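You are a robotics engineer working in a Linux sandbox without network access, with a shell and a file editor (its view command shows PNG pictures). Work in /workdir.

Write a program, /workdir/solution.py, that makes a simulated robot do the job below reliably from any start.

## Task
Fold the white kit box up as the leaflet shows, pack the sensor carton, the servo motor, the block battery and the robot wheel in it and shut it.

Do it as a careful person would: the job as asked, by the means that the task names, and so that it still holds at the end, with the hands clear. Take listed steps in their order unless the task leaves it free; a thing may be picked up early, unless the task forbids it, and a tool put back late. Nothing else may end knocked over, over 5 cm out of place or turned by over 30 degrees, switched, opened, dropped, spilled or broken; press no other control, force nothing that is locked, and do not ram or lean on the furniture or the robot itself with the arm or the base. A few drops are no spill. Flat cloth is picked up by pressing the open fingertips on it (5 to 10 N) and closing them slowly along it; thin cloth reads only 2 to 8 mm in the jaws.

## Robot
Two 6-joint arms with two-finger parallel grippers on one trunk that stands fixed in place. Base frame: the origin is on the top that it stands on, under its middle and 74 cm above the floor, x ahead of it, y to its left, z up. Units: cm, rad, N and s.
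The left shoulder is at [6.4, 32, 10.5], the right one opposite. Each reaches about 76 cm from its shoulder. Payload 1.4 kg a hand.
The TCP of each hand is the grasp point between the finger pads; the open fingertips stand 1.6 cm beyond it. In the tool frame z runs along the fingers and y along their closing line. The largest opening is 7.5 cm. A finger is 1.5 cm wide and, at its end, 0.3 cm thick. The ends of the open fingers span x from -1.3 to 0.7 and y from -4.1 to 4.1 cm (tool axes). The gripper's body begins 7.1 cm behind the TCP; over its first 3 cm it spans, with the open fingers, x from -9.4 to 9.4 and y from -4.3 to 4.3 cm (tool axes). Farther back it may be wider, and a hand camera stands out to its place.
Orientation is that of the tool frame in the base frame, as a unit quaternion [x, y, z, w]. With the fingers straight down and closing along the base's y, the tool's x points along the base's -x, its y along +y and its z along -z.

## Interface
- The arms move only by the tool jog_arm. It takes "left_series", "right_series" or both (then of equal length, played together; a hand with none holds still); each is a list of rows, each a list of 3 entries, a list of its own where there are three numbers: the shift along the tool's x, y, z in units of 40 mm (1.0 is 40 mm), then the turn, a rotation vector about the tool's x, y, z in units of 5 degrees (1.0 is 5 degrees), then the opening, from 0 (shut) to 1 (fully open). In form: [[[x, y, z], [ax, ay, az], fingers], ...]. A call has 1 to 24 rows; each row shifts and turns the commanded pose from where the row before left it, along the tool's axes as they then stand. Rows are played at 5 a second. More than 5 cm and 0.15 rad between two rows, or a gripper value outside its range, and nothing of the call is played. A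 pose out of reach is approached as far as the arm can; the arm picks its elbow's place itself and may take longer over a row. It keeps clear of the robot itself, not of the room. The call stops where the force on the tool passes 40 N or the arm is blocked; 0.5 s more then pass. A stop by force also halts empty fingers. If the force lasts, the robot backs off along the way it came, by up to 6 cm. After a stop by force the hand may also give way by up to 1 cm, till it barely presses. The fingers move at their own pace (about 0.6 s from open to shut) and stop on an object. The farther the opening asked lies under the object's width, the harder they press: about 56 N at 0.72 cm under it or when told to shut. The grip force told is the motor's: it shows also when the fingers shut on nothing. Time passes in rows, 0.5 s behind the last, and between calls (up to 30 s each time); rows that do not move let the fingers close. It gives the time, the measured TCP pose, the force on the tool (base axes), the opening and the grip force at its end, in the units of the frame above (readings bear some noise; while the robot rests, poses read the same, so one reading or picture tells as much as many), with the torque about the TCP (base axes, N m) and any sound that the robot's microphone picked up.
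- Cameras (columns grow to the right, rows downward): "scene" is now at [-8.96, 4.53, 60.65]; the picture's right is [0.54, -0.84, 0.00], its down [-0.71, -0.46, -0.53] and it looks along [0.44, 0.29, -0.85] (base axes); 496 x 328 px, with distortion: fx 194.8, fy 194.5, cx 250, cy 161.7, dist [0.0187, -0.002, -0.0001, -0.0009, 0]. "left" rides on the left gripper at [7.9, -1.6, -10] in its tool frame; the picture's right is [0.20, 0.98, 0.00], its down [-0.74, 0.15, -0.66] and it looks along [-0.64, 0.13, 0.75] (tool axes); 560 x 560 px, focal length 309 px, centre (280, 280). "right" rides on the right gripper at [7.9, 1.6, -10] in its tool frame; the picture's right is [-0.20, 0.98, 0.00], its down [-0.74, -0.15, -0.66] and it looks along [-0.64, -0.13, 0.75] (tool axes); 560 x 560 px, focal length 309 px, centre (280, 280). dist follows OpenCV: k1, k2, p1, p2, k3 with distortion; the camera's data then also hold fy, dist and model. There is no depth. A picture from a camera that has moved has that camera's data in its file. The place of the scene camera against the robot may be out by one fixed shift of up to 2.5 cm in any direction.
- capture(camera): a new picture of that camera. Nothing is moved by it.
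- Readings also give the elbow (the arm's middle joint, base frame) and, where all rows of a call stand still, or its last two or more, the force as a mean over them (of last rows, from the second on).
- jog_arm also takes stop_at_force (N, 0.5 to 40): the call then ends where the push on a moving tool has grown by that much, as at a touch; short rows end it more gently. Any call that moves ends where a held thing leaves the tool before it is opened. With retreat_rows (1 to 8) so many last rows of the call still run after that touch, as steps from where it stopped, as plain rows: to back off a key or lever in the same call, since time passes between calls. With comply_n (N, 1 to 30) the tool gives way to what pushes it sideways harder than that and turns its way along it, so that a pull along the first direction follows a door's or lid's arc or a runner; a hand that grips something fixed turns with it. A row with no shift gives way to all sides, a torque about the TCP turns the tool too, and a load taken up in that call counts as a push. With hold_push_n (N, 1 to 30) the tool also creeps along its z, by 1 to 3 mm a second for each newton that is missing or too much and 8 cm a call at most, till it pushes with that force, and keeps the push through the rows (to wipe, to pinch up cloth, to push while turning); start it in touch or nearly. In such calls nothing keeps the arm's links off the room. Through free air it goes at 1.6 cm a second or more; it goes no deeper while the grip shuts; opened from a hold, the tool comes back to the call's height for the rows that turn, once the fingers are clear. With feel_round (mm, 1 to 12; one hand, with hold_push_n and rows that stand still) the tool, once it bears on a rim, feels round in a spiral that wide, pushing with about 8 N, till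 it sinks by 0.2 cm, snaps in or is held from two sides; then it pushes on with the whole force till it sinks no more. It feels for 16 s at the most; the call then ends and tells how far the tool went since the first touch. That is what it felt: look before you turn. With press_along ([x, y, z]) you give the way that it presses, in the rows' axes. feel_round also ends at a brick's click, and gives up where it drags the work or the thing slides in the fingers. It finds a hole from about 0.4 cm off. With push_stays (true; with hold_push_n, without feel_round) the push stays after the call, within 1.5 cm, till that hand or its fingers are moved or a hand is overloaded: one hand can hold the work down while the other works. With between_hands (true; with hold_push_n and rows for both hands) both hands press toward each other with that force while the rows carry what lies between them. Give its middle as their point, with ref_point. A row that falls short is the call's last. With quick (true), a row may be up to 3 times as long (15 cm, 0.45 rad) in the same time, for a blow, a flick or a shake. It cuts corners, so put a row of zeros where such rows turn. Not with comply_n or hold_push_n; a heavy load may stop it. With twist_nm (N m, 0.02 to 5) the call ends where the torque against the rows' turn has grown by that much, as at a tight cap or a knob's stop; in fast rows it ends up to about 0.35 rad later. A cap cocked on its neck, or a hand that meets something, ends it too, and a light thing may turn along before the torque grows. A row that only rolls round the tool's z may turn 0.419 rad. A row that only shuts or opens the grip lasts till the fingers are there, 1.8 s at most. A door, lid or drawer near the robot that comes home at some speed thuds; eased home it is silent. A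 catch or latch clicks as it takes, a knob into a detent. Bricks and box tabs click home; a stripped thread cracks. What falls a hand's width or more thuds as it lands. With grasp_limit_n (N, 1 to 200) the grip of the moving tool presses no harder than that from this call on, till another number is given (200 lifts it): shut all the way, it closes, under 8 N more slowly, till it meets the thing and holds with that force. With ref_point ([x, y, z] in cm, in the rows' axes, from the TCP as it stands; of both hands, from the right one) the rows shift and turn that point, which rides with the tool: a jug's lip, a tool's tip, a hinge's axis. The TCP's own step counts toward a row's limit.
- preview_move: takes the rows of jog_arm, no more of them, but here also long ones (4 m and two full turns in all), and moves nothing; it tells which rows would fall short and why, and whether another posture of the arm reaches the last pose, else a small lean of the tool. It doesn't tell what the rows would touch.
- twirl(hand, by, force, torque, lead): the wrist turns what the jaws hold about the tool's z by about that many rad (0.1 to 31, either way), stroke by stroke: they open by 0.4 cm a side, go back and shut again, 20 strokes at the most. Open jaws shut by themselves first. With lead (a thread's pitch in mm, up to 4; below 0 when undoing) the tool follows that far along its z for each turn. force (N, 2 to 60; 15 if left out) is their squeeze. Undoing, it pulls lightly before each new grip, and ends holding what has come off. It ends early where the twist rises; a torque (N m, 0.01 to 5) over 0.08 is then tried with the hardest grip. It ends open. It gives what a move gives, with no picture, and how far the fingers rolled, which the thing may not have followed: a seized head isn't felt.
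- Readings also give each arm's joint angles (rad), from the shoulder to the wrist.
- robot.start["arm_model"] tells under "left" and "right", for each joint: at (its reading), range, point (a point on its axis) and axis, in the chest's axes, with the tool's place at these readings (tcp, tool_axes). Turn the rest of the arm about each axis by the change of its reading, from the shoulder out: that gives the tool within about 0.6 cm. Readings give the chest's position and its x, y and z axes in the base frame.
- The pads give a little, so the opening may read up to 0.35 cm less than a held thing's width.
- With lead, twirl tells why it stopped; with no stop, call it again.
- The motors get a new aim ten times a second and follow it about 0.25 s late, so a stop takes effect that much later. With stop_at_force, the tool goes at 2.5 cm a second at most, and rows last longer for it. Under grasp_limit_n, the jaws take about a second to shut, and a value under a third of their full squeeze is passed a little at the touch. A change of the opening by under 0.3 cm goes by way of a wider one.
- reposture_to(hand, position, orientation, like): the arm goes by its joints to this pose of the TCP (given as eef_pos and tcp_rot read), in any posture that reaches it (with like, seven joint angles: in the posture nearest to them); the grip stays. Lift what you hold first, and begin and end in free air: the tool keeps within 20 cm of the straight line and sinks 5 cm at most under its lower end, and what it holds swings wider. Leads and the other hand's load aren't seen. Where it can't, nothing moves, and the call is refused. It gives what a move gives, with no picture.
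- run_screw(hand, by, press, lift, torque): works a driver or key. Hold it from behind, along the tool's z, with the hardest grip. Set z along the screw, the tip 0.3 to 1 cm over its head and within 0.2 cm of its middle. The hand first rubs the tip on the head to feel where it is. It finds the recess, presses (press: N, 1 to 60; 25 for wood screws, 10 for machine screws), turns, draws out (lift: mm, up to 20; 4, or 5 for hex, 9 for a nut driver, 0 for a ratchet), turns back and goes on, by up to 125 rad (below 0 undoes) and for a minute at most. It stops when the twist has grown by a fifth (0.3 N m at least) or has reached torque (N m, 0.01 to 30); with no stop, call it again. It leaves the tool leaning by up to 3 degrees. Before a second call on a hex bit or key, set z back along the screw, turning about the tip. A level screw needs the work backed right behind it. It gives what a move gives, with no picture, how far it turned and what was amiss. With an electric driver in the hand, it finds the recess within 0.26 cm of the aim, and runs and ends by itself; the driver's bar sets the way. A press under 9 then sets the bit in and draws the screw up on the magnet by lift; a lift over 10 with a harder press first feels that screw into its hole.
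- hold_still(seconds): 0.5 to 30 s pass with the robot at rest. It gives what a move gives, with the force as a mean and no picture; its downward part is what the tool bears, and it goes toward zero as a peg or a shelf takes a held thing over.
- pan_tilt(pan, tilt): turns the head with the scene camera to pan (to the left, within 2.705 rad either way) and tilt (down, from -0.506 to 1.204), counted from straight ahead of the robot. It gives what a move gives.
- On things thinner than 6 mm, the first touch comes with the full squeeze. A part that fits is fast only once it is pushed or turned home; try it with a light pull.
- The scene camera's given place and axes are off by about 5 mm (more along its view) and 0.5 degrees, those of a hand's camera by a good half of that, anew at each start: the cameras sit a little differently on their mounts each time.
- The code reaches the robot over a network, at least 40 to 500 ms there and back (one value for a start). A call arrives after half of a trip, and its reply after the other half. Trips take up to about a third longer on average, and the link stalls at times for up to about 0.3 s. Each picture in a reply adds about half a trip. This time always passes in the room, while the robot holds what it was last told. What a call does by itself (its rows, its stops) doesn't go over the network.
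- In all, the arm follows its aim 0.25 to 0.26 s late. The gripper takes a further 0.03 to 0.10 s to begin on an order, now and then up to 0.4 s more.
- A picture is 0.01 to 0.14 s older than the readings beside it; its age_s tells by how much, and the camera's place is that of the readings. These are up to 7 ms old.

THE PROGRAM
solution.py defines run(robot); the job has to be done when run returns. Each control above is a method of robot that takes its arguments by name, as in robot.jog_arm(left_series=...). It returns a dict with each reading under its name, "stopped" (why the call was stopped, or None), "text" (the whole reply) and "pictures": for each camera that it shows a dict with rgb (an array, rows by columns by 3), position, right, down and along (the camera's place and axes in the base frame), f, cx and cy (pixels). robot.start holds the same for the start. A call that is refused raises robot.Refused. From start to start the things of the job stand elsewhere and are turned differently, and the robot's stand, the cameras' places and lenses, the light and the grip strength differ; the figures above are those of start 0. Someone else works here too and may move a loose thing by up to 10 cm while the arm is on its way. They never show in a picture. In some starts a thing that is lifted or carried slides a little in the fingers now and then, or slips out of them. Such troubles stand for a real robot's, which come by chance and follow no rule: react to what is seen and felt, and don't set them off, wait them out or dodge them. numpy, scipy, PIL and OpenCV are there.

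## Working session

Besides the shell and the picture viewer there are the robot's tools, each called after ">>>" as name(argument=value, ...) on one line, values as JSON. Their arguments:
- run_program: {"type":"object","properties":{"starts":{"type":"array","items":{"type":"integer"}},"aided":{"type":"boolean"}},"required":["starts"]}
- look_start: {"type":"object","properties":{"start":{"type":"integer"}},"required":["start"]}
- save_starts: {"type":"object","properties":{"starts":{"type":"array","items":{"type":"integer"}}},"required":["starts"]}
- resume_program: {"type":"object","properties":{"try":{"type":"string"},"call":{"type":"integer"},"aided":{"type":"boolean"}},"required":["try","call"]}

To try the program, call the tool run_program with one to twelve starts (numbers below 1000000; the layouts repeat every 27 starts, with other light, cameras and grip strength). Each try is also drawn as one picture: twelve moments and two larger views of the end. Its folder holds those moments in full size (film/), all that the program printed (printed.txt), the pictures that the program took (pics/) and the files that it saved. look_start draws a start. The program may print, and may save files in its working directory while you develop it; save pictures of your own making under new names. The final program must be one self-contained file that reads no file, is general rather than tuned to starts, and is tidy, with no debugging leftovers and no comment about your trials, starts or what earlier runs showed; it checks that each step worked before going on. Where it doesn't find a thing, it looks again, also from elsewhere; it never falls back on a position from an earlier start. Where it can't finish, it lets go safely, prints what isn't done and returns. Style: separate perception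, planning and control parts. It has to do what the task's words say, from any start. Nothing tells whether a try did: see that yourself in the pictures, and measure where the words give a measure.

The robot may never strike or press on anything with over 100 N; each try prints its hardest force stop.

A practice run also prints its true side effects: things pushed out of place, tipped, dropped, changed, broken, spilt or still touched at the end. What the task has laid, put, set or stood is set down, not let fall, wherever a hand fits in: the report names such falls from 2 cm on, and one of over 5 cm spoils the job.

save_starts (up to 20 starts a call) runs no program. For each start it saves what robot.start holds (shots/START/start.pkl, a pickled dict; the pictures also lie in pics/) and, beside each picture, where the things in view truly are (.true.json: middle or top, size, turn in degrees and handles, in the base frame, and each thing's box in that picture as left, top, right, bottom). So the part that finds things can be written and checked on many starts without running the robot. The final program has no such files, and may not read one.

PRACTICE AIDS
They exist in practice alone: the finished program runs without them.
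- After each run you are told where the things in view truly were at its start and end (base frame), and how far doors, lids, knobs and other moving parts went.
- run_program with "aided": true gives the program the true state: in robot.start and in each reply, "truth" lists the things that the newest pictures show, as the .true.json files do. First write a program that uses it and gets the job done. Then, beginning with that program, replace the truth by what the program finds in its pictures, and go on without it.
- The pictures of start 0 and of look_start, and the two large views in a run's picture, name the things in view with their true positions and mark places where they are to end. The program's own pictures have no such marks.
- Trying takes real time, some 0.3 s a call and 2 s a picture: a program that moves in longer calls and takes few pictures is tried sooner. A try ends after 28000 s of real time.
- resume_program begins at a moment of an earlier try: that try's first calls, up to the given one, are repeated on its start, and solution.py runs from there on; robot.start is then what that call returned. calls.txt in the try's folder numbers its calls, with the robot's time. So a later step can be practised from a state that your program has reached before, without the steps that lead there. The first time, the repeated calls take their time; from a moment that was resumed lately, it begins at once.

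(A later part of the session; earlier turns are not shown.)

```bash
cd /workdir; python3 - <<'E'
import sys; sys.path.insert(0,'tools')
from ed import *
p='src/e_job.py'
cut(p,"    def roll_front(self, task):","    def lift_lid(self, task):",'''    def roll_front(self, task):
        hand, (*legs, shut) = self.begin(task)
        (blades, v, _, across), clicks = self.choice[2], self.arms.clicks
        self.roll_over(hand, task, *legs)
        self.note('bent', hand)
        self.follow(hand, shut * 2, 200)
        self.note('shut', hand)
        pinch, choice = shut[0], self.planner.choose(FrontLatch(task.angles, hand, blades, v, across))[1]
        if choice and self.arms.clicks == clicks and 0.6 < self.arms.width(hand) < 2:
            pinch = self.shift_pinch(hand, pinch, FrontLatch.pinch(*choice[1][:2], across))
            self.park(OTHER[hand])
            pinch = self.shift_pinch(hand, pinch, FrontLatch.pinch(*choice[1]))
            self.note('pinch %s' % (choice[1],), hand)
            for farther in (0, 0.6, 1.2):
                if self.arms.clicks == clicks and 0.6 < self.arms.width(hand) < 2:
                    self.latch_front(hand, pinch, choice[2].shifted(farther * np.sign(choice[2].axes[0, 2]) * X))
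        latched = self.arms.clicks > clicks
        free = pinch.but(opening=3.0 if latched else FULL_OPENING)
        self.end(hand, [free] * 3 + between(free, from_above(free, 8), 2), task.outcome if latched else task.undone)
        if latched and not task.due(self.angles, task.name, 0):
            self.expect({name: (task.outcome[name][0], 0) for name in FRONT_PARTS + FRONT_EARS})

    def shift_pinch(self, hand, pinch, better):
        if not np.allclose(pinch.tcp, better.tcp):
            self.follow(hand, [pinch.but(opening=2.0)] * 2 + between(pinch.but(opening=2.0), better.but(opening=2.0), 0.7) + [better] * 3)
        return better

    def latch_front(self, hand, pinch, press):
        """Presses the wall top down with the other hand; the pinch is eased meanwhile, so that the inner wall can sink."""
        other, clicks, (hover, over, above, last, _) = OTHER[hand], self.arms.clicks, way_into(press)
        self.estimate.x[36:38] -= self.estimate.heading[:2, 0] * self.lag(hand, pinch)[0]
        self.holding[hand], eased = pinch, pinch.but(opening=self.arms.width(hand) + 0.4)
        self.fly(other, hover)
        self.glide(other, [over, above])
        self.arms.settle(other)
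        self.follow(other, [last])
        self.note('top', other)
        for force in (12, 22, 28):
            press = press.but(force=-force * (Z + 0.2 * X))
            with contextlib.suppress(OutOfReach):
                self.follow(other, between(last, press))
            last = press
            if force > 20:
                rocked = pinch.but(axes=turn(Y, -0.2) @ pinch.axes)
                self.follow(hand, [eased] * 3 + [pinch] * 3)
                self.note('eased', hand)
                self.note('press', other)
                if force > 25 and self.arms.clicks < clicks + 2:
                    self.follow(hand, between(pinch, rocked, 1, 0.04) + [rocked.but(opening=eased.opening)] * 2 + [eased] * 2 + [pinch] * 3)
                    self.note('rocked', hand)
        self.holding = {other: press}
        self.park(other)

''')
p='tools/dry.py'
sub(p,"r=Job.latch_front(s,h,p,t); s.arms.clicks+=2; return r","Job.latch_front(s,h,p,t); s.arms.clicks+=2")
E
cat src/d_control.py | sed -n 1,169p; ls exp; cat exp/r3.py
```

```text
# ======================================================================================================
# Control
# ======================================================================================================

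class Blocked(Exception):
    pass


class OutOfReach(Blocked):
    pass


class Arms:
    """Drives both arms to true poses, making up for the give and the friction of their joints."""

    def __init__(self, robot, estimate):
        self.robot, self.estimate, self.reading, self.clicks = robot, estimate, robot.start, 0
        self.aim, self.carrying, self.adrift = {hand: self.joints(hand) for hand in HANDS}, {}, set(HANDS)
        self.goal, self.trail = dict(self.aim), {hand: [q] for hand, q in self.aim.items()}
        self.lead = {hand: np.zeros(6) for hand in HANDS}
        self.opening = {hand: min(self.width(hand), FULL_OPENING) for hand in HANDS}

    def read_pose(self, hand):
        return np.array(self.reading[hand + '_eef_pos']), Rotation.from_quat(self.reading[hand + '_tcp_rot']).as_matrix()

    def joints(self, hand):
        return inverse(hand, *self.read_pose(hand))[0]

    def width(self, hand):
        return float(self.reading[hand + '_gripper_width'])

    def pose(self, hand):
        return self.estimate.true_pose(hand, self.joints(hand))

    def push(self, hand, at):
        """The force that the hand exerts at a place, give or take the joints' friction."""
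        J = jacobian(hand, self.joints(hand), at)[:3] / 100
        weights = 1 / (JOINT_LAG * JOINT_STIFFNESS)
        torques = (self.aim[hand] - self.joints(hand)) * JOINT_STIFFNESS
        return np.linalg.lstsq(J.T * weights[:, None], torques * weights, rcond=None)[0]

    def lag_and_give(self, hand, stop):
        """How far the hand is short of a stop, and how far the stop's force deflects it."""
        (p, R), J = self.pose(hand), jacobian(hand, self.joints(hand), stop.place)[:3]
        return stop.place - p - R @ stop.point, J @ (J.T @ stop.force / 100 / JOINT_STIFFNESS)

    def aims_for(self, hand, stops):
        aims = []
        for stop in stops:
            q = within_limits(hand, self.estimate.joints_for(hand, stop.tcp, stop.axes))
            self.lead[hand] = np.clip(self.lead[hand] + 3 * (q - self.goal[hand]), -JOINT_LAG, JOINT_LAG)
            self.goal[hand] = q
            self.trail[hand].append(q)
            load = jacobian(hand, q, stop.place)[:3].T @ stop.force / 100
            aims.append((q + self.lead[hand] + load / JOINT_STIFFNESS, stop.opening))
        return aims

    def follow(self, paths, grip_limit=None):
        """Plays a path of stops, five a second, for one hand or for both together."""
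        self.play({hand: self.aims_for(hand, stops) for hand, stops in paths.items()}, grip_limit)

    def travel(self, hand, waypoints, opening):
        """Goes through free air by way of these joint angles."""
        self.lead[hand] = np.clip(3 * (waypoints[-1] - ([self.goal[hand]] + waypoints)[-2]), -JOINT_LAG, JOINT_LAG)
        self.goal[hand], self.trail[hand] = waypoints[-1], [self.goal[hand], *waypoints]
        self.play({hand: [(q, opening) for q in waypoints[:-1] + [waypoints[-1] + self.lead[hand]]]})
        self.anchor(hand)

    def anchor(self, hand):
        """Rows go from the last commanded pose, which a stop leaves unknown; this sets it to the aim outright."""
        if hand in self.adrift:
            p, R = forward(hand, self.aim[hand])
            with contextlib.suppress(self.robot.Refused):
                self.reading = self.robot.reposture_to(hand=hand, position=p.tolist(), orientation=Rotation.from_matrix(R).as_quat().tolist(),
                                                       like=self.reading[hand + '_joint angles'])
                self.adrift.remove(hand)
                if self.reading['stopped']:
                    self.lose_aims()

    def lose_aims(self):
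        self.aim, self.adrift = {hand: self.joints(hand) for hand in HANDS}, set(HANDS)

    def retrace(self, hand):
        """Goes back along the way that the arm has come since it was last in free air."""
        trail = self.trail[hand]
        way = trail[np.linalg.norm(np.array(trail) - self.joints(hand), axis=1).argmin()::-1]
        self.travel(hand, way[:-2] + way[-2:][:1], self.opening[hand])

    def settle(self, hand, tolerance=0.12):
        """Works off what the joints' friction has left between the hand and its last stop."""
        for _ in range(3):
            error = self.goal[hand] - self.joints(hand)
            each = jacobian(hand, self.goal[hand], forward(hand, self.goal[hand])[0])[:3] * error
            if np.linalg.norm(each.sum(1)) < tolerance:
                return
            pulling = self.aim[hand] - self.joints(hand)
            lead = np.where(pulling * error > 0, np.clip(pulling, -1.5 * JOINT_LAG, 1.5 * JOINT_LAG), 0)
            lead = np.sign(error) * np.maximum(abs(lead), JOINT_LAG)
            self.lead[hand] = np.where(np.linalg.norm(each, axis=0) > tolerance / 3, lead, self.aim[hand] - self.goal[hand])
            self.play({hand: [(self.goal[hand] + self.lead[hand], self.opening[hand])]})

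    def rows_for(self, hand, aims):
        poses = [forward(hand, q) for q in [self.aim[hand]] + [q for q, _ in aims]]
        return [[((b - a) @ R / 4).tolist(), (to_rotvec(R.T @ S) / np.radians(5)).tolist(), float(np.clip(opening / FULL_OPENING, 0, 1))]
                for (a, R), (b, S), (_, opening) in zip(poses, poses[1:], aims)]

    def play(self, aims, grip_limit=None):
        count = max(map(len, aims.values()))
        last, fine = dict(self.aim), {hand: [] for hand in aims}
        for i in range(count):
            step = {hand: path[min(i, len(path) - 1)] for hand, path in aims.items()}
            step = {hand: (within_limits(hand, q), opening) for hand, (q, opening) in step.items()}
            n = max(rows_needed(hand, last[hand], q) for hand, (q, _) in step.items())
            for hand, (q, opening) in step.items():
                fine[hand] += [(last[hand] + (q - last[hand]) * (k + 1) / n, opening) for k in range(n)]
                last[hand] = q
        for i in range(0, max(map(len, fine.values())), 24):
            part = {hand: path[i:i + 24] for hand, path in fine.items()}
            options = {hand + '_series': self.rows_for(hand, path) for hand, path in part.items()}
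            if grip_limit is not None:
                options['grasp_limit_n'] = grip_limit
            try:
                self.reading = self.robot.jog_arm(**options)
            except self.robot.Refused as refusal:
                self.goal.update({hand: self.joints(hand) for hand in part})
                raise Blocked(str(refusal)) from refusal
            self.clicks += str(self.reading.get('heard')).count('click')
            stopped, short = self.reading['stopped'], re.search(r'out of reach.*?row (\d+).*?short by ([\d.]+) cm and ([\d.]+) rad', self.reading['text'])
            for hand, path in part.items():
                self.aim[hand], self.opening[hand] = self.got_to(hand, path, *map(float, short.groups())) if short else path[-1]
            held = {hand: [(self.aim[hand], self.opening[hand])] for hand in HANDS}
            if stopped:
                self.lose_aims()
            slipped = re.search(r'row (\d+).*left the tool', stopped or '')
            if slipped and not self.carrying:
                return self.play({**held, **{hand: path[i + int(slipped[1]) - 1:] for hand, path in fine.items()}})
            if short and not stopped and float(short[2]) < 0.3:
                self.adrift.update(part)
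                rest = {hand: path[i + int(short[1]):] for hand, path in fine.items()}
                return self.play(rest) if any(rest.values()) else None
            if slipped:
                self.carrying.clear()
            if stopped or short:
                for hand in HANDS if stopped else part:
                    self.goal[hand] = self.joints(hand)
                    self.adrift.add(hand)
                    self.anchor(hand)
                raise Blocked(stopped) if stopped else OutOfReach('the arm does not reach there')

    def got_to(self, hand, path, row, distance, angle):
        """The aim and the opening that are left when a call ends at a row that falls short by so much."""
        before, (q, opening) = ([self.aim[hand]] + [q for q, _ in path])[int(row) - 1], path[int(row) - 1]
        (a, R), (b, S) = forward(hand, before), forward(hand, q)
        missing = (distance + 15 * angle) / (np.linalg.norm(b - a) + 15 * np.linalg.norm(to_rotvec(R.T @ S)) + 1e-6)
        return q + min(missing, 1) * (before - q), opening

    def wait(self, seconds):
        self.reading = self.robot.hold_still(seconds=seconds)
        self.clicks += str(self.reading.get('heard')).count('click')


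def rows_needed(hand, a, b):
    for n in itertools.count(1):
        p, R = forward(hand, np.linspace(a, b, n + 1))
        cosines = (np.einsum('nij,nij->n', R[1:], R[:-1]) - 1) / 2
        if np.linalg.norm(np.diff(p, axis=0), axis=1).max() < 4.5 and cosines.min() > np.cos(0.145):
            return n
all.py
c1.py
c2.py
e1.py
e2.py
e3.py
e4.py
e5.py
e6.py
f1.py
g1.py
lib.py
m1.py
p1.py
p2.py
p3.py
p4.py
p5.py
p6.py
p7.py
probe.py
probe2.py
q1.py
q2.py
q3.py
r1.py
r2.py
r3.py
r4.py
roll.py
s1.py
sc.py
scan.py
shut.py
shut2.py
sy.py
t.py
t2.py
A0={'right side':84,'left side':84,'right front ear':90,'left front ear':90,'right back ear':88,'left back ear':88}
SIM=dict(catch=False)
def main(d):
    for h in HANDS: d.park(h)
    n=d.note; d.note=lambda *a:0; t=FrontRoll(d.angles,'front wall'); hand,(arc,shut)=d.begin(t); print(d.choice); d.shown=dict(d.true_angles())
    for i in range(0,len(arc),9): d.follow(hand,arc[i:i+9]); n('s',hand)
    d.follow(hand,shut*2,200); n('shut',hand)
```

```bash
cd /workdir; cat > exp/r5.py <<'E'
A0={'right side':82,'left side':82,'right front ear':89,'left front ear':89,'right back ear':88,'left back ear':88,'inner wall':12,'wall top':1}
def L(a,b,c): return {**A0,'front wall':a,'wall top':b,'inner wall':c}
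SIM=dict(catch=True,angles=L(3,2,16),mu_f=.45,mu_c=.42,err=.004)
def main(d):
    for h in HANDS: d.park(h)
    n=d.note; d.note=lambda t,*a: n(t,*a) if t[:4] in('read','shut','pinc','top','pres','left') else 0; d.confirm=lambda *a:0; d.E.x[36:38]+=(ARG or 0)*d.E.heading[:2,0]
    d.roll_front(FrontRoll(d.angles,'front wall'))
E
run(){ python3 mim/go.py exp/r5.py "$@" 2>&1 | sed -E "s/['{}]//g; s/ +/ /g" | cut -c1-150; }
run "seed=1,box=(28,-14,220)" "seed=2,box=(26,-10,200),arg=.4" "seed=3,box=(20,-2,120)" > /tmp/a1 & run "seed=4,box=(24,-10,160)" "seed=5,box=(22,-14,180),arg=-.4" "seed=6,box=(30,-2,240)" > /tmp/a2; wait; cat /tmp/a1 /tmp/a2
```

```text
--- seed: 1, box: (28, -14, 220) None
ready t13 [1.3 l -1 0 28 0] hold [-4. 0.] lean 30 FW=3 WT=2 IW=16 S+=82 fe+=89 be+=88 S-=82 fe-=89 be-=88
shut t26 [ 6.3 -0.1 1.7] F[1. 0. 2.] w0.27 FW=26 IW=75
left t30 [ 4.4 -12. 13.2] F[-1. 1. -0.] w-0.12 IW=66
--- seed: 2, box: (26, -10, 200) 0.4
ready t15 [1.8 l 1 0 28 0] hold [-4. 0.] lean 30 FW=3 WT=2 IW=16 S+=82 fe+=89 be+=88 S-=82 fe-=89 be-=88 box [-0.4 0. -0. ] [0. 0. 0.]
shut t28 [6. 0.2 1.7] F[1. 0. 3.] w0.27 FW=8 IW=31 box [-0.4 -0. -0. ] [ 0. 0. -0.]
left t31 [ 9.8 -5.9 16.6] F[-1. 0. -0.] w-0.12 
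--- seed: 3, box: (20, -2, 120) None
ready t16 [1.6 l -1 0 28 15] hold [-4. 0.] lean 30 FW=3 WT=2 IW=16 S+=82 fe+=89 be+=88 S-=82 fe-=89 be-=88
shut t32 [ 6.2 -0. 2.3] F[ 0. -0. -0.] w0.82 FW=91 WT=52 IW=127 S+=91 S-=91
pinch (-1, 0, 40) t42 [6.4 0.1 2.3] F[-0. -1. -1.] w0.83 S+=88 S-=88 box [0.1 0.4 0. ] [-0. 0. 0.]
top t47 [ 4.7 -4.7 5.1] F[ 0. 2. -1.] w-0.12 box [0.1 0.3 0.1] [0. 0. 0.]
press t51 [ 3.2 -5.1 4.5] F[ -3. 2. -19.] w-0.13 box [0.2 0.3 0.1] [ 1. 0. -0.]
press t54 [ 3.1 -5. 4.5] F[ -5. 2. -24.] w-0.13 box [0.2 0.3 0.2] [ 1. 1. -1.]
top t66 [ 4.2 -4.7 5. ] F[ 0. 2. -1.] w-0.12 S+=91 box [0.1 0.3 0.1] [1. 1. 0.]
press t71 [ 3.2 -4.9 4.5] F[ -4. 1. -19.] w-0.13 box [0.2 0.4 0.1] [ 1. 0. -0.]
press t73 [ 3.1 -4.9 4.4] F[ -5. 1. -24.] w-0.13 WT=54 IW=126 box [0.2 0.4 0.1] [ 1. 0. -1.]
top t86 [ 3.6 -4.7 5. ] F[ 0. 2. -1.] w-0.12 box [0.1 0.4 0.1] [1. 0. 0.]
press t90 [ 3.1 -4.8 4.4] F[ -5. 1. -19.] w-0.13 box [0.2 0.5 0.1] [ 1. 0. -0.]
press t93 [ 3. -4.8 4.4] F[ -6. 1. -24.] w-0.13 box [0.2 0.5 0.1] [ 1. 1. -1.]
left t106 [4.4 9. 9.2] F[0. 1. 4.] w-0.12 FW=52 WT=31 IW=79 S+=89
--- seed: 4, box: (24, -10, 160) None
ready t14 [1.4 l -1 0 28 0] hold [-4. 0.] lean 30 FW=3 WT=2 IW=16 S+=82 fe+=89 be+=88 S-=82 fe-=89 be-=88
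shut t28 [6.5 0.3 2.3] F[-0. -0. -1.] w0.79 FW=90 WT=52 IW=129 S+=89 S-=89
pinch (-1, 4, 40) t40 [6.3 4. 2.4] F[-0. -0. 0.] w0.83 WT=53 IW=126 box [-0.1 2.5 0.1] [-1. -0. 0.]
top t45 [ 7.4 -4. 5.2] F[ 1. 1. -1.] w-0.12 WT=51 IW=129 box [-0.2 2.3 0.2] [-0. 1. 0.]
press t49 [ 7.5 -4.1 4.9] F[ -3. 2. -20.] w-0.12 WT=54 IW=126 box [-0.2 2.3 0.1] [-0. 0. -0.]
press t52 [ 7.5 -4.1 4.9] F[ -4. 2. -25.] w-0.12 box [-0.2 2.4 0. ] [-0. 0. -0.]
top t66 [ 8. -4. 5.1] F[ 1. 1. -1.] w-0.12 IW=127 box [-0.2 2.3 0.1] [-1. 1. -0.]
press t70 [ 7.8 -3.9 4.8] F[ -3. 1. -19.] w-0.12 box [-0.2 2.3 0. ] [-0. 0. -0.]
press t73 [ 7.8 -3.9 4.8] F[ -4. 2. -24.] w-0.12 IW=126 S+=91 box [-0.2 2.3 0. ] [-0. 0. -0.]
top t87 [ 8.6 -4. 5.1] F[ 1. 1. -1.] w-0.12 WT=52 IW=128 box [-0.2 2.4 0.2] [-1. 1. -0.]
press t91 [ 6.5 -5.2 0.2] F[-3. 2. -8.] w-0.12 box [-0.7 2.6 0.2] [-1. 0. -0.]
press t94 [ 6.5 -5.2 0.2] F[ -5. 2. -13.] w-0.11 box [-0.8 2.5 0.1] [-1. 0. -0.]
left t107 [ 9.5 0.9 13.1] F[ 0. 0. -0.] w-0.12 FW=52 WT=32 IW=82 S+=89
--- seed: 5, box: (22, -14, 180) -0.4
ready t13 [1.2 l -1 0 28 0] hold [-4. 0.] lean 42 FW=3 WT=2 IW=16 S+=82 fe+=89 be+=88 S-=82 fe-=89 be-=88 box [ 0.4 -0. -0. ] [0. 0. 0.]
shut t27 [6.9 0.2 2.6] F[-1. 0. -3.] w0.84 FW=91 WT=52 IW=127 S+=88 S-=88 box [ 0.4 -0. 0. ] [ 0. -0. -0.]
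pinch (-1, 0, -15) t35 [ 6.4 -0.1 2.5] F[-0. 0. -0.] w0.84 box [-0.1 -0.2 0.1] [-1. 0. -0.]
top t41 [7.3 6.6 5.8] F[-0. -0. -0.] w-0.12 
press t46 [7.1 6.6 5.8] F[ -1. 2. -22.] w-0.14 WT=55 IW=124
press t48 [7.1 6.6 5.8] F[ -1. 2. -28.] w-0.14 
top t64 [7.9 6.6 6. ] F[ 0. -0. -1.] w-0.12 WT=54 box [-0.1 -0.4 0.1] [-1. -0. 1.]
press t68 [7.8 6.6 5.9] F[ -2. 1. -22.] w-0.14 WT=56 box [-0. -0.4 0.1] [-1. -0. 1.]
press t71 [7.7 6.6 5.9] F[ -2. 2. -28.] w-0.14 WT=58 IW=122 box [-0. -0.4 0.1] [-1. -0. 1.]
top t88 [8.6 6.6 6. ] F[ 4. 0. -3.] w-0.12 WT=54 IW=125 box [ 0.3 -0.7 0. ] [-0. -0. 0.] HITS (left rail, right rail): 6.3, (left cam, right finger1 4
press t92 [8.5 6.6 5.9] F[ -0. 2. -23.] w-0.14 WT=58 IW=121 box [ 0.4 -0.7 0. ] [-0. -0. 0.]
press t95 [8.4 6.6 5.8] F[ -1. 2. -29.] w-0.14 WT=63 IW=117 box [ 0.4 -0.7 -0. ] [-0. -0. 0.]
left t110 [ 7.7 -6.1 13.3] F[-1. 0. 0.] w-0.12 FW=53 WT=37 IW=80 HITS (left rail, right rail): 13.1, (left cam, right rail): 11.2
--- seed: 6, box: (30, -2, 240) None
ready t13 [1.3 l 1 0 28 -15] hold [-4. 0.] lean 42 FW=3 WT=2 IW=16 S+=82 fe+=89 be+=88 S-=82 fe-=89 be-=88
shut t26 [ 6.3 -0.2 2.2] F[ 0. 0. -0.] w0.84 FW=91 WT=53 IW=126 S+=90 be+=92 S-=90
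pinch (1, -4, -40) t36 [ 6.2 -4.2 2.3] F[-0. 1. -2.] w0.83 S+=89 S-=88 box [-0.2 -2.2 0. ] [-0. -0. 1.]
top t44 [4.4 4.2 5.7] F[-2. -2. -4.] w-0.12 box [-0.1 -1.7 0. ] [-0. -0. 0.]
press t48 [3.7 4.2 5.6] F[ -4. -0. -21.] w-0.12 box [-0.1 -1.8 0. ] [-0. -0. 1.]
press t51 [3.6 4.2 5.5] F[ -4. 0. -25.] w-0.12 WT=56 IW=123 box [-0.1 -1.8 -0. ] [ 0. -0. 0.]
top t70 [3.9 4.3 5.6] F[-2. -2. -4.] w-0.12 WT=54 IW=126 S+=90 box [-0.1 -1.8 0.1] [-0. -1. 1.]
press t74 [3.4 4.3 5.4] F[ -4. -1. -21.] w-0.12 box [-0.1 -1.8 0. ] [-0. -0. 1.]
press t77 [3.1 4.3 5.4] F[ -4. 0. -25.] w-0.12 WT=56 IW=124 box [-0.1 -1.8 0. ] [-0. -0. 1.]
top t96 [3.3 4.3 5.4] F[-2. -2. -3.] w-0.12 WT=53 IW=126 box [-0. -1.8 0.1] [-0. -0. 1.]
press t100 [2.9 4.3 5.3] F[ -4. -0. -20.] w-0.12 WT=55 IW=124 box [-0. -1.8 0. ] [-0. -0. 1.]
press t103 [2.6 4.4 5.2] F[ -4. 0. -24.] w-0.12 box [-0. -1.8 0. ] [-0. -0. 1.]
left t117 [ 7.7 -2.2 12.6] F[ 1. 0. -1.] w-0.12 FW=53 WT=33 IW=79
```

```bash
cd /workdir; python3 - <<'E'
import sys; sys.path.insert(0,'tools')
from ed import *
p='src/c_shapes.py'
sub(p,"FrontLatch, hand, option[0])","FrontLatch, hand, *option[:2])")
sub(p,"hand, blades, v=0, across=0):","hand, blades, v, across=0):")
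cut(p,"        pinches = {option:","\n    @staticmethod\n    def pinch",'''        heights = {lean: self.pinch(blades, v, lean).place[2] for lean in (-40, -28, -15, 0, 15, 28, 40)}
        self.options = [(abs(lean - across) / 100 + (z - 2.2) / 3, (blades, v, lean)) for lean, z in heights.items() if z < 3.3]
''')
sub(p,"for blades in (1, -1) for v in (-2, 0, 2)\n","for blades in (1, -1) for v in (-3.5, -2, 0, 2, 3.5)\n")
sub(p,"(abs(v) / 4 + (across / 27) ** 2 + cost,","(abs(v) / 6 + (across / 27) ** 2 + cost,")
p='src/e_job.py'
cut(p,"            pinch = self.shift_pinch(hand, pinch, FrontLatch.pinch(*choice[1][:2], across))","            self.park(OTHER[hand])","")
sub(p,"for farther in (0, 0.6, 1.2):","for farther in (0, 0.5, 0.2):")
E
sed -i "s/^if MODE=='A':/if 0:/" /tmp/t22.py; time python3 /tmp/t22.py A
```

```text
 0 30         50         70         90         110        130        150        170      
32 .........  .........  221......  032443...  .466654..  36666664.  02344442.  ....00...
30 ..000....  .20......  2331.....  23333....  .456543..  36545441.  0234442..  .........
28 ..00000..  ..111....  3342.....  343222...  .45543...  3544442..  .0.122...  .........
26 ...11210.  ..000....  3241.....  3433.....  044643...  2433430..  ....0....  .........
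24 ...22231.  ...2133..  ..131....  45430....  245643...  013332...  .........  .........
22 ...33442.  ...2224..  ...331...  24441....  21454....  ..0231...  .........  .........
20 ...13443.  ...2325..  ...133...  .3222....  ..344....  ....2....  .........  .........
18 ...13432.  ....125..  ....13...  .111.....  ..233....  .........  .........  .........
real	1m23.795s
user	2m40.668s
sys	0m1.426s
```

```bash
cd /workdir; python3 - <<'E'
import sys; sys.path.insert(0,'tools')
from ed import *
p='src/c_shapes.py'
sub(p,"""    they spring to if the work fails. With `holder_moves`, the other hand comes or goes while this one is at its last stop.
""","""    they spring to if the work fails. With `holder_moves`, the other hand comes or goes while this one is at its last stop.
    The box is best held down at `near`, and best placed with `middle` between the arms and `facing` away from the robot.
""")
sub(p,"""    @property
    def after(self):""","""    @property
    def middle(self):
        return self.near

    @property
    def after(self):""")
sub(p,"    hold_on, hold_force, least_worth, crosswise = ('bottom',), -22 * Z, -0.7, True\n","    hold_on, hold_force, least_worth, crosswise, middle = ('bottom',), -22 * Z, -0.5, True, 9 * X\n")
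sub(p,"        self.states, self.near = [self.raised(wall) for wall in np.linspace(angles['front wall'], 90, 5)], np.array([-4, 0, 0])\n","        self.states, self.near, self.facing = [self.raised(wall) for wall in np.linspace(angles['front wall'], 90, 5)], -4 * X, -0.5 * X\n")
sub('src/c_zplanner.py',"np.mean([task.near for task in tasks], 0)","np.mean([task.middle for task in tasks], 0)")
p='src/e_job.py'
sub(p,"""        self.check_tray(self.views_of(self.tray, (0,)))
        moves, best, tried""","""        self.check_tray(self.views_of(self.tray, (0,)))
        tasks = tasks[:1] if tasks[0].sequel else tasks
        moves, best, tried""")
sub(p,"+ 0.25 - tried / 15 and","+ 0.25 - tried * len(tasks) / 60 and")
E
sed -i "s/^if MODE=='A':/if 0:/; s/,14):/,30):/" /tmp/t20.py; time python3 /tmp/t20.py A 0 3 4 7 9 12 19 22 23 25
```

```text
L0 11s n8 best 0.3(30, -8, 120) 0.3(30, -4, 120)
L3 7s n0 best -9.0(30, -12, 190) -9.0(30, -20, 90)
L4 7s n1 best -0.4(32, -18, 140) -9.0(38, -12, 200)
L7 11s n8 best 0.3(34, 6, 220) 0.1(30, 16, 240)
L9 4s n0 best -9.0(22, -12, 330) -9.0(22, -14, 140)
L12 7s n1 best -0.4(28, -14, 130) -9.0(32, -6, 180)
L19 10s n6 best 0.3(38, 8, 240) 0.1(32, 4, 240)
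L22 6s n0 best -9.0(32, -14, 180) -9.0(30, -16, 200)
L23 8s n0 best -9.0(32, -6, 180) -9.0(30, -4, 200)
L25 8s n3 best -0.1(22, -8, 110) -0.3(24, -10, 120)
real	0m43.007s
user	1m22.508s
sys	0m1.602s
```

```bash
cd /workdir; sed -n 130,200p src/c_plan.py; cat > /tmp/t23.py <<'E'
import sys; sys.path.insert(0,'/workdir/tools')
from dry import *
def one(l):
    d=Dry(l,1); d.scan_room(); E=d.estimate; E.x[:36]=0
    E.angles.update({**dict.fromkeys(WALLS,87),**dict.fromkeys(FRONT_EARS+BACK_EARS,88),'inner wall':16,'wall top':2})
    t=FrontRoll(E.angles,'front wall'); m=Moves(E,d.room); out=[]; t0=time.time(); d.planner.lenience=.7
    for i,node in enumerate(itertools.islice(m.promising([t]),int(sys.argv[1]))):
        w=d.planner.worth_at([t],m.poses[node])
        if w: out.append((w[0],i,tuple((m.poses[node]*[1,1,57.3]).round().astype(int).tolist())))
    R=ROOMS[l]
    return 'L%d tray %s edges %s %s free %d n%d best %s'%(l,R['tray'].round(1),R['edges'][:,2].round(),[k[0] for k in R['kinds']],m.free.sum(),len(out),' '.join('%.1f#%d%s'%o for o in sorted(out)[::-1][:5]))
import multiprocessing as mp
print('\n'.join(mp.Pool(2).map(one,[int(a) for a in sys.argv[2:]],1)))
E
time python3 /tmp/t23.py 150 3 9 12 22 23 4
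```

```text
                   mutual_clearance(hand_balls, upper_arm), (np.min(feet, 0) - radii[:own]).min(-1)], 0)


def mutual_clearance(a, b):
    squares = (a[0] ** 2).sum(-1)[..., :, None] + (b[0] ** 2).sum(-1)[..., None, :] - 2 * a[0] @ np.swapaxes(b[0], -1, -2)
    return (np.sqrt(np.maximum(squares, 0)) - a[1][:, None] - b[1]).min((-1, -2))


class Room:
    """What the arms have to keep clear of."""

    def __init__(self, estimate):
        self.estimate, self.solids, self.walls, self.table_edges = estimate, {}, [], []
        self.rng = np.random.default_rng(0)

    def furnish(self, edges, kinds):
        """Takes in the table's edges and what lies beyond each."""
        self.table_edges, self.walls = edges, [edge - 0.5 * Z for edge, kind in zip(edges, kinds) if kind == 'wall']
        for (a, b, c), kind in zip(edges, kinds):
            if kind == 'bench':
                self.solids['bench', a, b] = Solid(block((80, 300, 12), (-c - 44, 0)) @ turn(Z, np.arctan2(b, a)).T)

    def table_margin(self, points):
        return np.min([points[..., :2] @ edge[:2] + edge[2] for edge in self.table_edges] + [0 * points[..., 0] + 50], 0)

    def card_room(self, points):
        """Room for card at these points toward the things that stand about, and toward the robot's feet."""
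        things = [points[..., :2] @ wall[:2] + wall[2] for wall in self.walls] + [solid.distance(points) for solid in self.solids.values()]
        feet = np.min([np.linalg.norm(points[..., :2] - foot[:2], axis=-1) - radius
                       for foot, radius in ((0 * X, 3.8), (shoulder('left'), 5), (shoulder('right'), 5))], 0)
        return np.min(things + [np.where(points[..., 2] > 1.5, feet - 0.5, 50)], 0), feet

    def fixed_clearance(self, centres, radii, low=0):
        """Room toward the table, the walls and the things that stand about; the first `low` balls may be on the table."""
        gaps = [centres[..., 2] - CARD + 9 * (np.arange(len(radii)) < low)] + [centres[..., :2] @ wall[:2] + wall[2] for wall in self.walls]
        return (np.min(gaps + [solid.distance(centres) for solid in self.solids.values()], 0) - radii).min(-1)

    def in_box_frame(self, points):
        return (points - self.estimate.origin) @ self.estimate.heading

    def box_clearance(self, centres, radii, panels):
        return card_clearance(self.in_box_frame(centres), radii, panels)

    def panels(self):
        """The raised panels; a lid that is down may spring up again."""
        angles = self.estimate.angles
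        return raised_panels([angles] + [{**angles, **SPRUNG_LID}] * bool(angles['lid'] > 75))

    def clearance(self, hand, q, opening, other, panels):
        balls = arm_balls(hand, q, opening)
        return np.min([self.fixed_clearance(*balls), body_clearance(hand, *balls) + 1, self.box_clearance(*balls, panels),
                       mutual_clearance(balls, other) - 0.5], 0)

    def route(self, hand, start, goal, opening, other, margin=2.0):
        """Joint angles by way of which an arm gets from start to goal through free air, or None."""
        rng, scale = self.rng, np.array([30, 30, 25, 20, 17, 10])
        clearance = functools.partial(self.clearance, hand, opening=opening, other=other, panels=self.panels())
        ends = clearance(np.array([start, goal]))

        def free(a, b):
            q = np.linspace(a, b, int(np.linalg.norm((b - a) * scale) / 1.5) + 2)
            needed = np.minimum(margin, np.min([gap - 0.3 + 0.1 * np.linalg.norm((q - end) * scale, axis=1)
                                                for gap, end in zip(ends, (start, goal))], 0))
            return (clearance(q) >= needed).all()

        if free(start, goal):
            return [goal]
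        for count, spread, margin in ((120, 0.3, margin), (400, 0.5, margin), (300, 0.3, np.clip(ends.min() - 0.5, 0.2, 1))):
            q = start + rng.uniform(-0.1, 1.1, (count, 1)) * (goal - start) + rng.normal(0, spread, (count, 6)) - [0, 0.15, 0.15, 0, 0, 0]
            lifted = [inverse(hand, p + way * d, R)[0] for p, R in (forward(hand, start), forward(hand, goal))
                      for way in (Z, -R[:, 2]) for d in (3, 7)]
L3 tray [26.7 11.8  0.4] edges [38. 40. 76. 44.] ['w', 'f', 'b', 'w'] free 1187 n6 best -0.2#147(24, -20, 110) -0.6#49(28, -20, 140) -0.9#54(30, -24, 90) -1.0#0(28, -18, 110) -1.1#124(28, -22, 100)
L9 tray [34.9  5.9  1.1] edges [44. 34. 64. 58.] ['w', 'f', 'b', 'w'] free 236 n2 best -0.6#25(18, -10, 340) -1.2#39(18, -14, 340)
L12 tray [22.2 15.9 -0. ] edges [38. 40. 78. 44.] ['w', 'f', 'b', 'w'] free 1699 n13 best -0.0#3(28, -20, 120) -0.2#52(30, -18, 100) -0.4#8(28, -14, 130) -0.4#5(18, -10, 20) -0.5#105(24, -14, 100)
L22 tray [22.3  7.7  1.6] edges [38. 40. 78. 44.] ['w', 'f', 'b', 'w'] free 783 n1 best -1.1#2(28, -22, 130)
L23 tray [24.5 17.6  0.4] edges [38. 40. 78. 44.] ['w', 'f', 'b', 'w'] free 1796 n16 best 0.0#113(30, -22, 100) -0.0#2(28, -20, 120) -0.1#69(30, -16, 100) -0.4#145(24, -14, 110) -0.5#9(20, -6, 20)
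L4 tray [32.5 11.   1.6] edges [28. 50. 78. 42.] ['w', 'f', 'b', 'w'] free 2385 n4 best -0.1#1(32, -18, 140) -0.3#47(30, -20, 120) -0.4#146(34, -16, 150) -0.8#96(30, -20, 100)
real	1m12.710s
user	2m15.928s
sys	0m1.137s
```

```bash
cd /workdir; cat > /tmp/t24.py <<'E'
import sys; sys.path.insert(0,'/workdir/tools')
from dry import *
def one(l):
    d=Dry(l,1); d.scan_room(); E=d.estimate; E.x[:36]=0
    E.angles.update({**dict.fromkeys(WALLS,87),**dict.fromkeys(FRONT_EARS+BACK_EARS,88),'inner wall':16,'wall top':2})
    t=FrontRoll(E.angles,'front wall'); m=Moves(E,d.room); out=[]; t0=time.time(); d.planner.lenience=2
    for node in np.flatnonzero(m.free):
        w=d.planner.worth_at([t],m.poses[node])
        if w: out.append((w[0],tuple((m.poses[node]*[1,1,57.3]).round().astype(int).tolist())))
    return 'L%d free %d n%d best %s'%(l,m.free.sum(),len(out),' '.join('%.1f%s'%o for o in sorted(out)[::-1][:14]))
import multiprocessing as mp
print('\n'.join(mp.Pool(2).map(one,[int(a) for a in sys.argv[1:]],1)))
E
time python3 /tmp/t24.py 9 22
```

```text
L9 free 236 n17 best -0.6(18, -10, 340) -0.7(18, -12, 340) -1.1(20, -12, 340) -1.2(18, -14, 340) -1.2(16, -14, 0) -1.4(16, -8, 330) -1.5(16, -8, 320) -1.7(14, -14, 0) -1.8(14, -6, 320) -1.9(16, -10, 340) -1.9(14, -6, 310) -2.1(18, -14, 120) -2.1(16, -14, 110) -2.2(12, -14, 0)
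L22 free 783 n70 best -0.8(28, -22, 140) -1.1(28, -22, 130) -1.2(28, -24, 140) -1.2(26, -26, 70) -1.2(28, -26, 70) -1.2(26, -28, 60) -1.2(28, -28, 70) -1.2(28, -28, 60) -1.3(24, -30, 60) -1.3(26, -30, 60) -1.4(26, -22, 130) -1.4(26, -28, 70) -1.4(26, -24, 70) -1.4(28, -30, 60)
real	1m39.922s
user	2m11.385s
sys	0m0.601s
```

```bash
cd /workdir; python3 - <<'E'
import sys; sys.path.insert(0,'tools')
from ed import *
p='src/c_zplanner.py'
cut(p,"    def worth_at(self, tasks, pose=None):","\n\nclass Moves:",'''    def merit(self, tasks, pose=None):
        """How many of these tasks go in a row with the box where it is, or at this pose, give or take a share for how well they go.

        If not even the first one goes, the merit is negative by as much as is missing.
        """
        estimate = copy.copy(self.estimate)
        estimate.x = np.r_[estimate.x[:36], estimate.x[36:] if pose is None else pose]
        planner, worths = copy.copy(self), []
        planner.estimate, planner.room = estimate, copy.copy(self.room)
        planner.room.estimate = estimate
        if pose is not None and Moves.apart(pose, self.estimate.x[36:]) > 3:
            planner.forgive()
        for task in tasks:
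            worth = planner.choose(task)[0] - self.ENOUGH * bool(task.hold_on)
            missing = task.least_worth - self.lenience - worth
            if missing > 0:
                break
            worths.append(worth)
        return len(worths) + max(min(worths), -1.5) / 2 if worths else -missing

    def goal_for(self, tasks, moves):
        """The best of the poses to slide the box to for these tasks, or None. Where none is good enough, it asks for less."""
        merits = {}
        for node in itertools.islice(moves.promising(tasks), 60):
            merits[node] = self.merit(tasks, moves.poses[node])
            if max(merits.values()) > 0.3 + len(tasks) * (1 - len(merits) / 60):
                break
        for _ in range(2):
            if -np.inf < max(merits.values(), default=1) < 0.85:
                around = moves.around(max(merits, key=merits.get))
                merits.update({node: self.merit(tasks, moves.poses[node]) for node in around if node not in merits})
        merits[None] = max(self.merit(tasks[:1]) + 0.2, -2)
        goal = max(merits, key=merits.get)
        if goal is None or merits[goal] < 0:
            self.lenience += min(0.25 - merits[goal], 0.7 if goal is None else 2)
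        return goal
''')
sub(p,"""    def way_to(self, goal):""","""    def around(self, node):
        return np.flatnonzero(self.free & (self.apart(self.poses, self.poses[node]) < 3))

    def way_to(self, goal):""")
sub(p,"    ENOUGH, LEAST, MOST_LAG = 1.5, 0.3, 12.0\n","    ENOUGH, MOST_LAG = 1.5, 12.0\n")
sub(p,"""    def forgive(self):""","""    @property
    def least(self):
        \"\"\"The least margin of reach and of room that a way has to have.\"\"\"
        return np.interp(self.lenience, (1.4, 3.5), (0.3, -0.5))

    def forgive(self):""")
s=open(p).read().replace('self.LEAST','self.least'); open(p,'w').write(s)
p='src/e_job.py'
cut(p,"        if self.planner.worth_at(tasks[:1]):","        for slides in range(6):",'''        if self.planner.merit(tasks[:1]) > 0:
            return
        self.check_tray(self.views_of(self.tray, (0,)))
        moves = Moves(self.estimate, self.room)
        goal = self.planner.goal_for(tasks[:1] if tasks[0].sequel else tasks, moves)
        self.note('goal %s %.1f' % (goal and moves.poses[goal] * [1, 1, 57.3], self.planner.lenience))
        if goal is None:
            return
''')
sub(p,"if self.planner.worth_at(plan[:1])), None)","if self.planner.merit(plan[:1]) > 0), None)")
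E
grep -n "worth_at\|LEAST" src/*.py dev/*.py exp/all.py tools/dry.py; tools/o.sh 054 144 | head -50; timeout 400 python3 tools/dry.py 2 6 3 9
```

```text
room [64 58 36 42.] box [14.71 -13.83 10.73] 0.68 tray [35.58 4.67] 0.72 leaflet [-22.02 13.55] 0.47 t0 
== EdgeLift ('side', 1) t63 box [15.2, -13.0] 101.0
ready t69 [0.4 r 1 0 -3.5] 
lifted t78 [2.9 8.5 1.2] F[1 -6 -18.] w5.14 [2.9 10.8 2.3] [3 6.2 0 ] g0 S+=4 box [15.2, -13.1] 101.0
left t83 [2.4 4.3 10.1] F[1 -2 3.] box [15.3, -13.3] 101.0
== EdgeLift ('side', 1) t83 
ready t88 [0.4 r 1 5 -3.5] 
lifted t98 [3 9.2 1.1] F[2 -6 -18.] w5.45 [3 11.7 2.2] [3.1 6.7 0.1] g4 S+=38
left t102 [7 8.7 10.1] F[0 -0 -0.] S+=13 box [15.2, -13.4] 101.0
== Overbend ('side', 1) t102 
ready t116 [1.6 l 180 8 30] hold [2 -5.] lean 30 
held t159 [-0.8 12.6 0.2] F[-3 -14 -5.] box [14.7, -14.2] 106.0
left t164 [5.3 8.3 13.6] F[1 1 1.] S+=16
== Overbend ('side', 1) t164 
ready t183 [1.3 l 180 18 30] hold [2 0.] lean 30 box [14.7, -14.1] 106.0
held t225 [0.3 12.4 0.1] F[-4 -14 -12.] S+=11 box [14.7, -14.7] 109.0
left t231 [1.8 10.8 14 ] F[1 1 1.] S+=16 box [14.6, -14.7] 109.0
== move ('side', 1) t231 
goal None 0.0 0 t231 
== move ('side', 1) t231 
goal None 0.0 0 t231 
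== move ('side', 1) t231 
goal None 0.0 0 t231 
== move ('side', 1) t231 
goal None 0.0 0 t231 
== move ('side', 1) t231 
goal None 0.0 0 t231 
== move ('side', 1) t231 
goal None 0.0 0 t231 
Not done: fold the box up, pack the parts, shut the lid (the side is out of reach).
end t254 box [14.6, -14.6] 109.0 t0 est [13.5 -14.7 17.6]
Not done: fold the box up, pack the parts, shut the lid (the side is out of reach).
L9/6 cpu 16 moves 6: EdgeL:si1[0.3] Overb:si1[1.6] move:si-1 
   >[ 12 -16 70.01] 0.0[0.4] 
   !!the hands do not reach it move:si-1 
   >[ 12 -16 70.01] 0.3 
   !!the hands do not reach it move:si-1 
   >[ 12 -16 70.01] 0.7 
   !!the hands do not reach it move:si-1 
   >[ 12 -16 70.01] 1.0 
   !!the hands do not reach it move:si-1 
   >[ 12 -16 70.01] 1.4 
   !!the hands do not reach it move:si-1 
   >[ 12 -16 70.01] 1.8 
   !!the hands do not reach it
L3/6 cpu 42 moves 10: EdgeL:si1[0.5] move:si1 
   >None 0.7 EdgeL:si-1[-0.0] move:si1 
   >None 0.7 move:si1 
   >None 1.4 move:si1 
   >None 2.1 move:si1 
   >None 2.8 move:si1 
   >None 3.5 Overb:si-1[0.1] move:si1 
   >[ 24 -20 320.02] 3.5[0.4] Overb:si1[2.3] move:inwa 
   >[ 20 -12 350.03] 0.0[0.3] EdgeL:inwa[0.6] EarFo:frea1[1.6] EarFo:frea-1[1.9] move:baea1 
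   >[ 30 -10 190.01] 0.0[-0.0] EarFo:baea1[2.3] EarFo:baea-1[1.8] move:frwa 
   >[ 28 -20 110.01] 0.0[0.9] Front:frwa[1.7] Traceback (most recent call last):
  File "/workdir/tools/dry.py", line 30, in roll_front
    try: Job.roll_front(s,task)
         ~~~~~~~~~~~~~~^^^^^^^^
  File "/tmp/libsrc.py", line 2793, in roll_front
    self.roll_over(hand, task, *legs)
    ~~~~~~~~~~~~~~^^^^^^^^^^^^^^^^^^^
  File "/tmp/libsrc.py", line 2783, in roll_over
    self.steer(hand, down, Z - 1.4 * X)
    ~~~~~~~~~~^^^^^^^^^^^^^^^^^^^^^^^^^
TypeError: Dry.steer() takes 3 positional arguments but 4 were given
```

```bash
cd /workdir; sed -i 's/def steer(s,h,stops): s.follow/def steer(s,h,stops,*a): s.follow/' tools/dry.py; cat > /tmp/t25.py <<'E'
exec(open('/workdir/tools/lib.py').read())
log,S=load('054_start144'); d=Fake('054_start144',call_at(log,103)); print(ang(d.angles),d.E.x[36:])
t=Overbend(d.angles,('side',1)); w=d.planner.ways(t); print([(round(x[0],1),x[1][0],x[2]) for x in w])
for o in (8,18,28):
    t=Overbend(d.angles,('side',1)); t.options=[x for x in t.options if x[1][1]==o]; c=d.planner.choose(t); print(o,c[0],c[1] and c[1][:2]); why(d,t,2)
a=call_at(log,116); show(log,S,range(a,a+12))
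print('slide'); d.angles['side',1]=83; why(d,Slide(d.angles,np.zeros((1,3))),4)
E
python3 /tmp/t25.py
```

```text
S+13 [ 14.02 -13.54   0.17]
[(np.float64(0.6), 'l', (180, 8, 30)), (np.float64(0.3), 'l', (180, 18, 30)), (np.float64(-0.1), 'r', (45, 8, 15)), (np.float64(-0.2), 'r', (90, 8, 0)), (np.float64(-0.2), 'r', (90, 8, 15)), (np.float64(-0.2), 'l', (180, 8, 15))]
8 1.5920068341632125 ('left', (180, 8, 30))
1.5 left (180, 8, 30) [(2.9, 0), (1.5, 2), (2.7, 13), (3.0, 0)] 14 [ 1.15 -0.    2.01  1.13  1.03 -1.82]
0.7 right (45, 8, 15) [(0.7, 0), (3.0, 3), (0.9, 0), (3.0, 0)] 14 [1.28 0.63 1.24 1.51 1.4  0.3 ]
18 1.4070786606487942 ('left', (180, 18, 30))
0.9 left (180, 18, 30) [(3.2, 0), (0.9, 3), (2.2, 13), (3.0, 0)] 14 [ 1.12 -0.16  2.18  0.93  0.98 -1.79]
0.0 left (180, 18, 15) [(4.9, 0), (4.2, 3), (0.0, 13), (3.0, 0)] 14 [ 1.31 -0.23  2.22  0.86  1.29 -1.62]
28 -inf None
-0.1 left (180, 28, 30) [(3.6, 0), (-0.1, 3), (1.9, 7), (3.0, 0)] 14 [ 1.1  -0.3   2.36  0.72  0.94 -1.75]
-0.2 left (180, 28, 15) [(5.0, 1), (3.1, 3), (-0.2, 13), (3.0, 0)] 14 [ 1.31 -0.23  2.57  0.32  1.28 -1.59]
74 jog t116.3  l n1 tip[ 1.02 14.77  0.19] F[-0.  1.  1.] w0.00 g39  
75 jog t117.5  l n3 tip[ 0.92 14.37  0.17] F[-0.  6.  3.] w0.00 g40  
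76 jog t118.5  l n2 tip[ 1.28 13.08  0.25] F[-2. 12. -0.] w0.00 g39  
77 jog t119.5  l n2 tip[ 1.27 13.05  0.24] F[-1. 14.  1.] w0.00 g39  
78 jog t120.6  l n2 tip[ 1.26 12.99  0.22] F[-0. 10.  4.] w0.00 g39  
79 jog t121.7  l n2 tip[ 1.25 12.96  0.21] F[ 2. 12.  9.] w0.00 g39  
80 jog t122.7  l n2 tip[ 1.23 12.94  0.19] F[-1. 15.  3.] w0.00 g39  
81 jog t123.7  l n2 tip[ 1.24 12.93  0.2 ] F[-1. 18.  4.] w0.00 g40  
82 jog t124.7  l n2 tip[ 1.25 12.88  0.21] F[-1. 18.  4.] w0.00 g39  
83 jog t125.7  l n2 tip[ 1.24 12.87  0.2 ] F[ 1. 18.  4.] w0.00 g40  
84 jog t126.7  l n2 tip[ 1.27 12.82  0.19] F[-1. 19.  4.] w0.00 g39  
85 jog t127.7  l n2 tip[ 1.26 12.8   0.2 ] F[-0. 17.  7.] w0.00 g39  
slide
3.0 left (('side', 1), 1, 15) [(3.0, 0), (3.4, 2), (3.9, 4), (3.0, 0)] 8 [1.17 0.41 1.55 1.24 1.32 1.33]
2.5 left (('side', 1), 1, 0) [(3.2, 0), (5.8, 1), (2.5, 1), (3.0, 0)] 8 [1.29 0.35 1.56 1.23 1.57 1.46]
2.2 left (('side', 1), 1, -15) [(2.9, 0), (6.4, 2), (2.2, 1), (3.0, 0)] 8 [1.42 0.35 1.55 1.25 1.83 1.6 ]
1.8 left (('side', 1), -1, 30) [(1.8, 0), (4.2, 1), (4.0, 1), (3.0, 0)] 8 [ 1.22  0.4   1.51  1.34  1.06 -1.78]
```

```bash
cd /workdir; python3 - <<'E'
import sys; sys.path.insert(0,'tools')
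from ed import *
p='src/c_shapes.py'
cut(p,"        self.options = [(abs(out - scoop) / 40","\n    def legs(self, blades, out, across):",'''        self.options = [(abs(out - scoop) / 40 + max(37 - out - angles[name], 0) / 12 + abs(across) / 80 + (blades % 180 > 0) / 10, (blades, out, across))
                        for blades in range(0, 181, 45) for out in (8, 18, 28) for across in (-30, -22, -12, 0, 12, 22, 30)]

    @staticmethod
    def growth(stop):
        """An edge that lies low needs the finger's friction to help it up."""
        return stop.force + 0.6 * np.linalg.norm(stop.force) * (stop.place[2] < 1.2) * Z
''')
sub(p,"""    def sequel(self, hand, option):
        return self.follow_up(FrontLatch""","""    @staticmethod
    def growth(stop):
        \"\"\"An inner wall that does not go down needs a push that is steeper.\"\"\"
        return stop.force * (Z - 1.4 * X)

    def sequel(self, hand, option):
        return self.follow_up(FrontLatch""")
p='src/e_job.py'
sub(p,"    def steer(self, hand, stops, growth=1.0):","    def steer(self, hand, stops, growth=lambda stop: stop.force):")
sub(p,"""the card gives.

        `growth` tells how the force's parts along the box's axes take part in that.
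        \"\"\"""","the card gives.\"\"\"")
sub(p,"force=(1 + (share - 1) * growth) * stop.force)","force=stop.force + (share - 1) * growth(stop))")
sub(p,"self.steer(hand, down, Z - 1.4 * X)","self.steer(hand, down, task.growth)")
sub(p,"self.lean_on(hand, self.steer(hand, arc), task.dwell)","self.lean_on(hand, self.steer(hand, arc, task.growth), task.dwell)")
E
cat > /tmp/t26.py <<'E'
import sys; sys.path.insert(0,'/workdir/tools')
from dry import *
d=Dry(9,6); d.scan_room(); E=d.estimate; print(E.x[36:],E.x[:36].round(3)); E.angles['side',1]=83
t=Slide(d.angles,np.zeros((1,3))); why(d,t,4); print(d.planner.choose(t))
m=Moves(E,d.room); g=m.apart(m.poses,np.array([12,-16,np.radians(70)])).argmin(); w=m.way_to(g); print(w)
for n in (1,2,4): t=Slide(d.angles,w[:n]); why(d,t,2); print(d.planner.choose(t))
E
python3 /tmp/t26.py
```

```text
[ 14.47 -12.95   0.19] [ 0.01  0.02 -0.03 -0.01  0.04  0.05  0.16  0.37  0.07  0.01  0.   -0.02 -0.25  0.11 -0.17  0.01  0.01  0.02 -0.    0.02 -0.01 -0.03  0.    0.01 -0.4  -0.43  0.09 -0.02
  0.02  0.01  0.09  0.06  0.27 -0.    0.01 -0.01]
2.4 left (('side', 1), 1, 15) [(2.7, 0), (3.4, 2), (2.4, 0), (3.0, 0)] 8 [1.15 0.39 1.58 1.23 1.32 1.33]
2.1 left (('side', 1), -1, 30) [(2.1, 0), (4.2, 1), (3.2, 0), (3.0, 0)] 8 [ 1.2   0.38  1.54  1.33  1.06 -1.78]
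0.8 right (('side', 1), 1, 15) [(2.4, 0), (3.4, 1), (0.8, 0), (3.0, 0)] 8 [1.06 0.2  1.84 1.28 1.37 0.86]
0.7 left (('side', 1), 1, 0) [(2.8, 0), (5.8, 1), (0.7, 0), (3.0, 0)] 8 [1.28 0.33 1.59 1.22 1.57 1.47]
(1.125, ('left', (('side', 1), 1, 15), None))
[[-1.87 -1.03  0.05]
 [-2.34 -2.65  0.16]
 [-1.94 -4.09  0.33]
 [-1.41 -4.87  0.51]
 [-1.41 -4.87  0.68]
 [-1.94 -4.09  0.86]
 [-3.   -2.53  1.03]]
2.4 left (('side', 1), 1, 15) [(2.7, 0), (3.4, 2), (2.4, 4), (3.0, 0)] 8 [1.15 0.39 1.58 1.23 1.32 1.33]
1.5 left (('side', 1), -1, 30) [(2.1, 0), (4.2, 1), (1.5, 7), (3.0, 0)] 8 [ 1.2   0.38  1.54  1.33  1.06 -1.78]
(1.125, ('left', (('side', 1), 1, 15), None))
2.4 left (('side', 1), 1, 15) [(2.7, 0), (3.4, 2), (2.4, 4), (3.0, 0)] 9 [1.15 0.39 1.58 1.23 1.32 1.33]
1.5 left (('side', 1), -1, 30) [(2.1, 0), (4.2, 6), (1.5, 8), (3.0, 0)] 9 [ 1.2   0.38  1.54  1.33  1.06 -1.78]
(1.125, ('left', (('side', 1), 1, 15), None))
2.1 left (('side', 1), -1, 30) [(2.1, 0), (4.2, 8), (2.4, 5), (3.0, 0)] 11 [ 1.2   0.38  1.54  1.33  1.06 -1.78]
0.8 right (('side', 1), 1, 15) [(2.1, 10), (3.4, 1), (0.8, 4), (3.0, 0)] 11 [1.21 0.01 2.05 1.31 1.44 0.5 ]
(0.75, ('left', (('side', 1), -1, 30), None))
```

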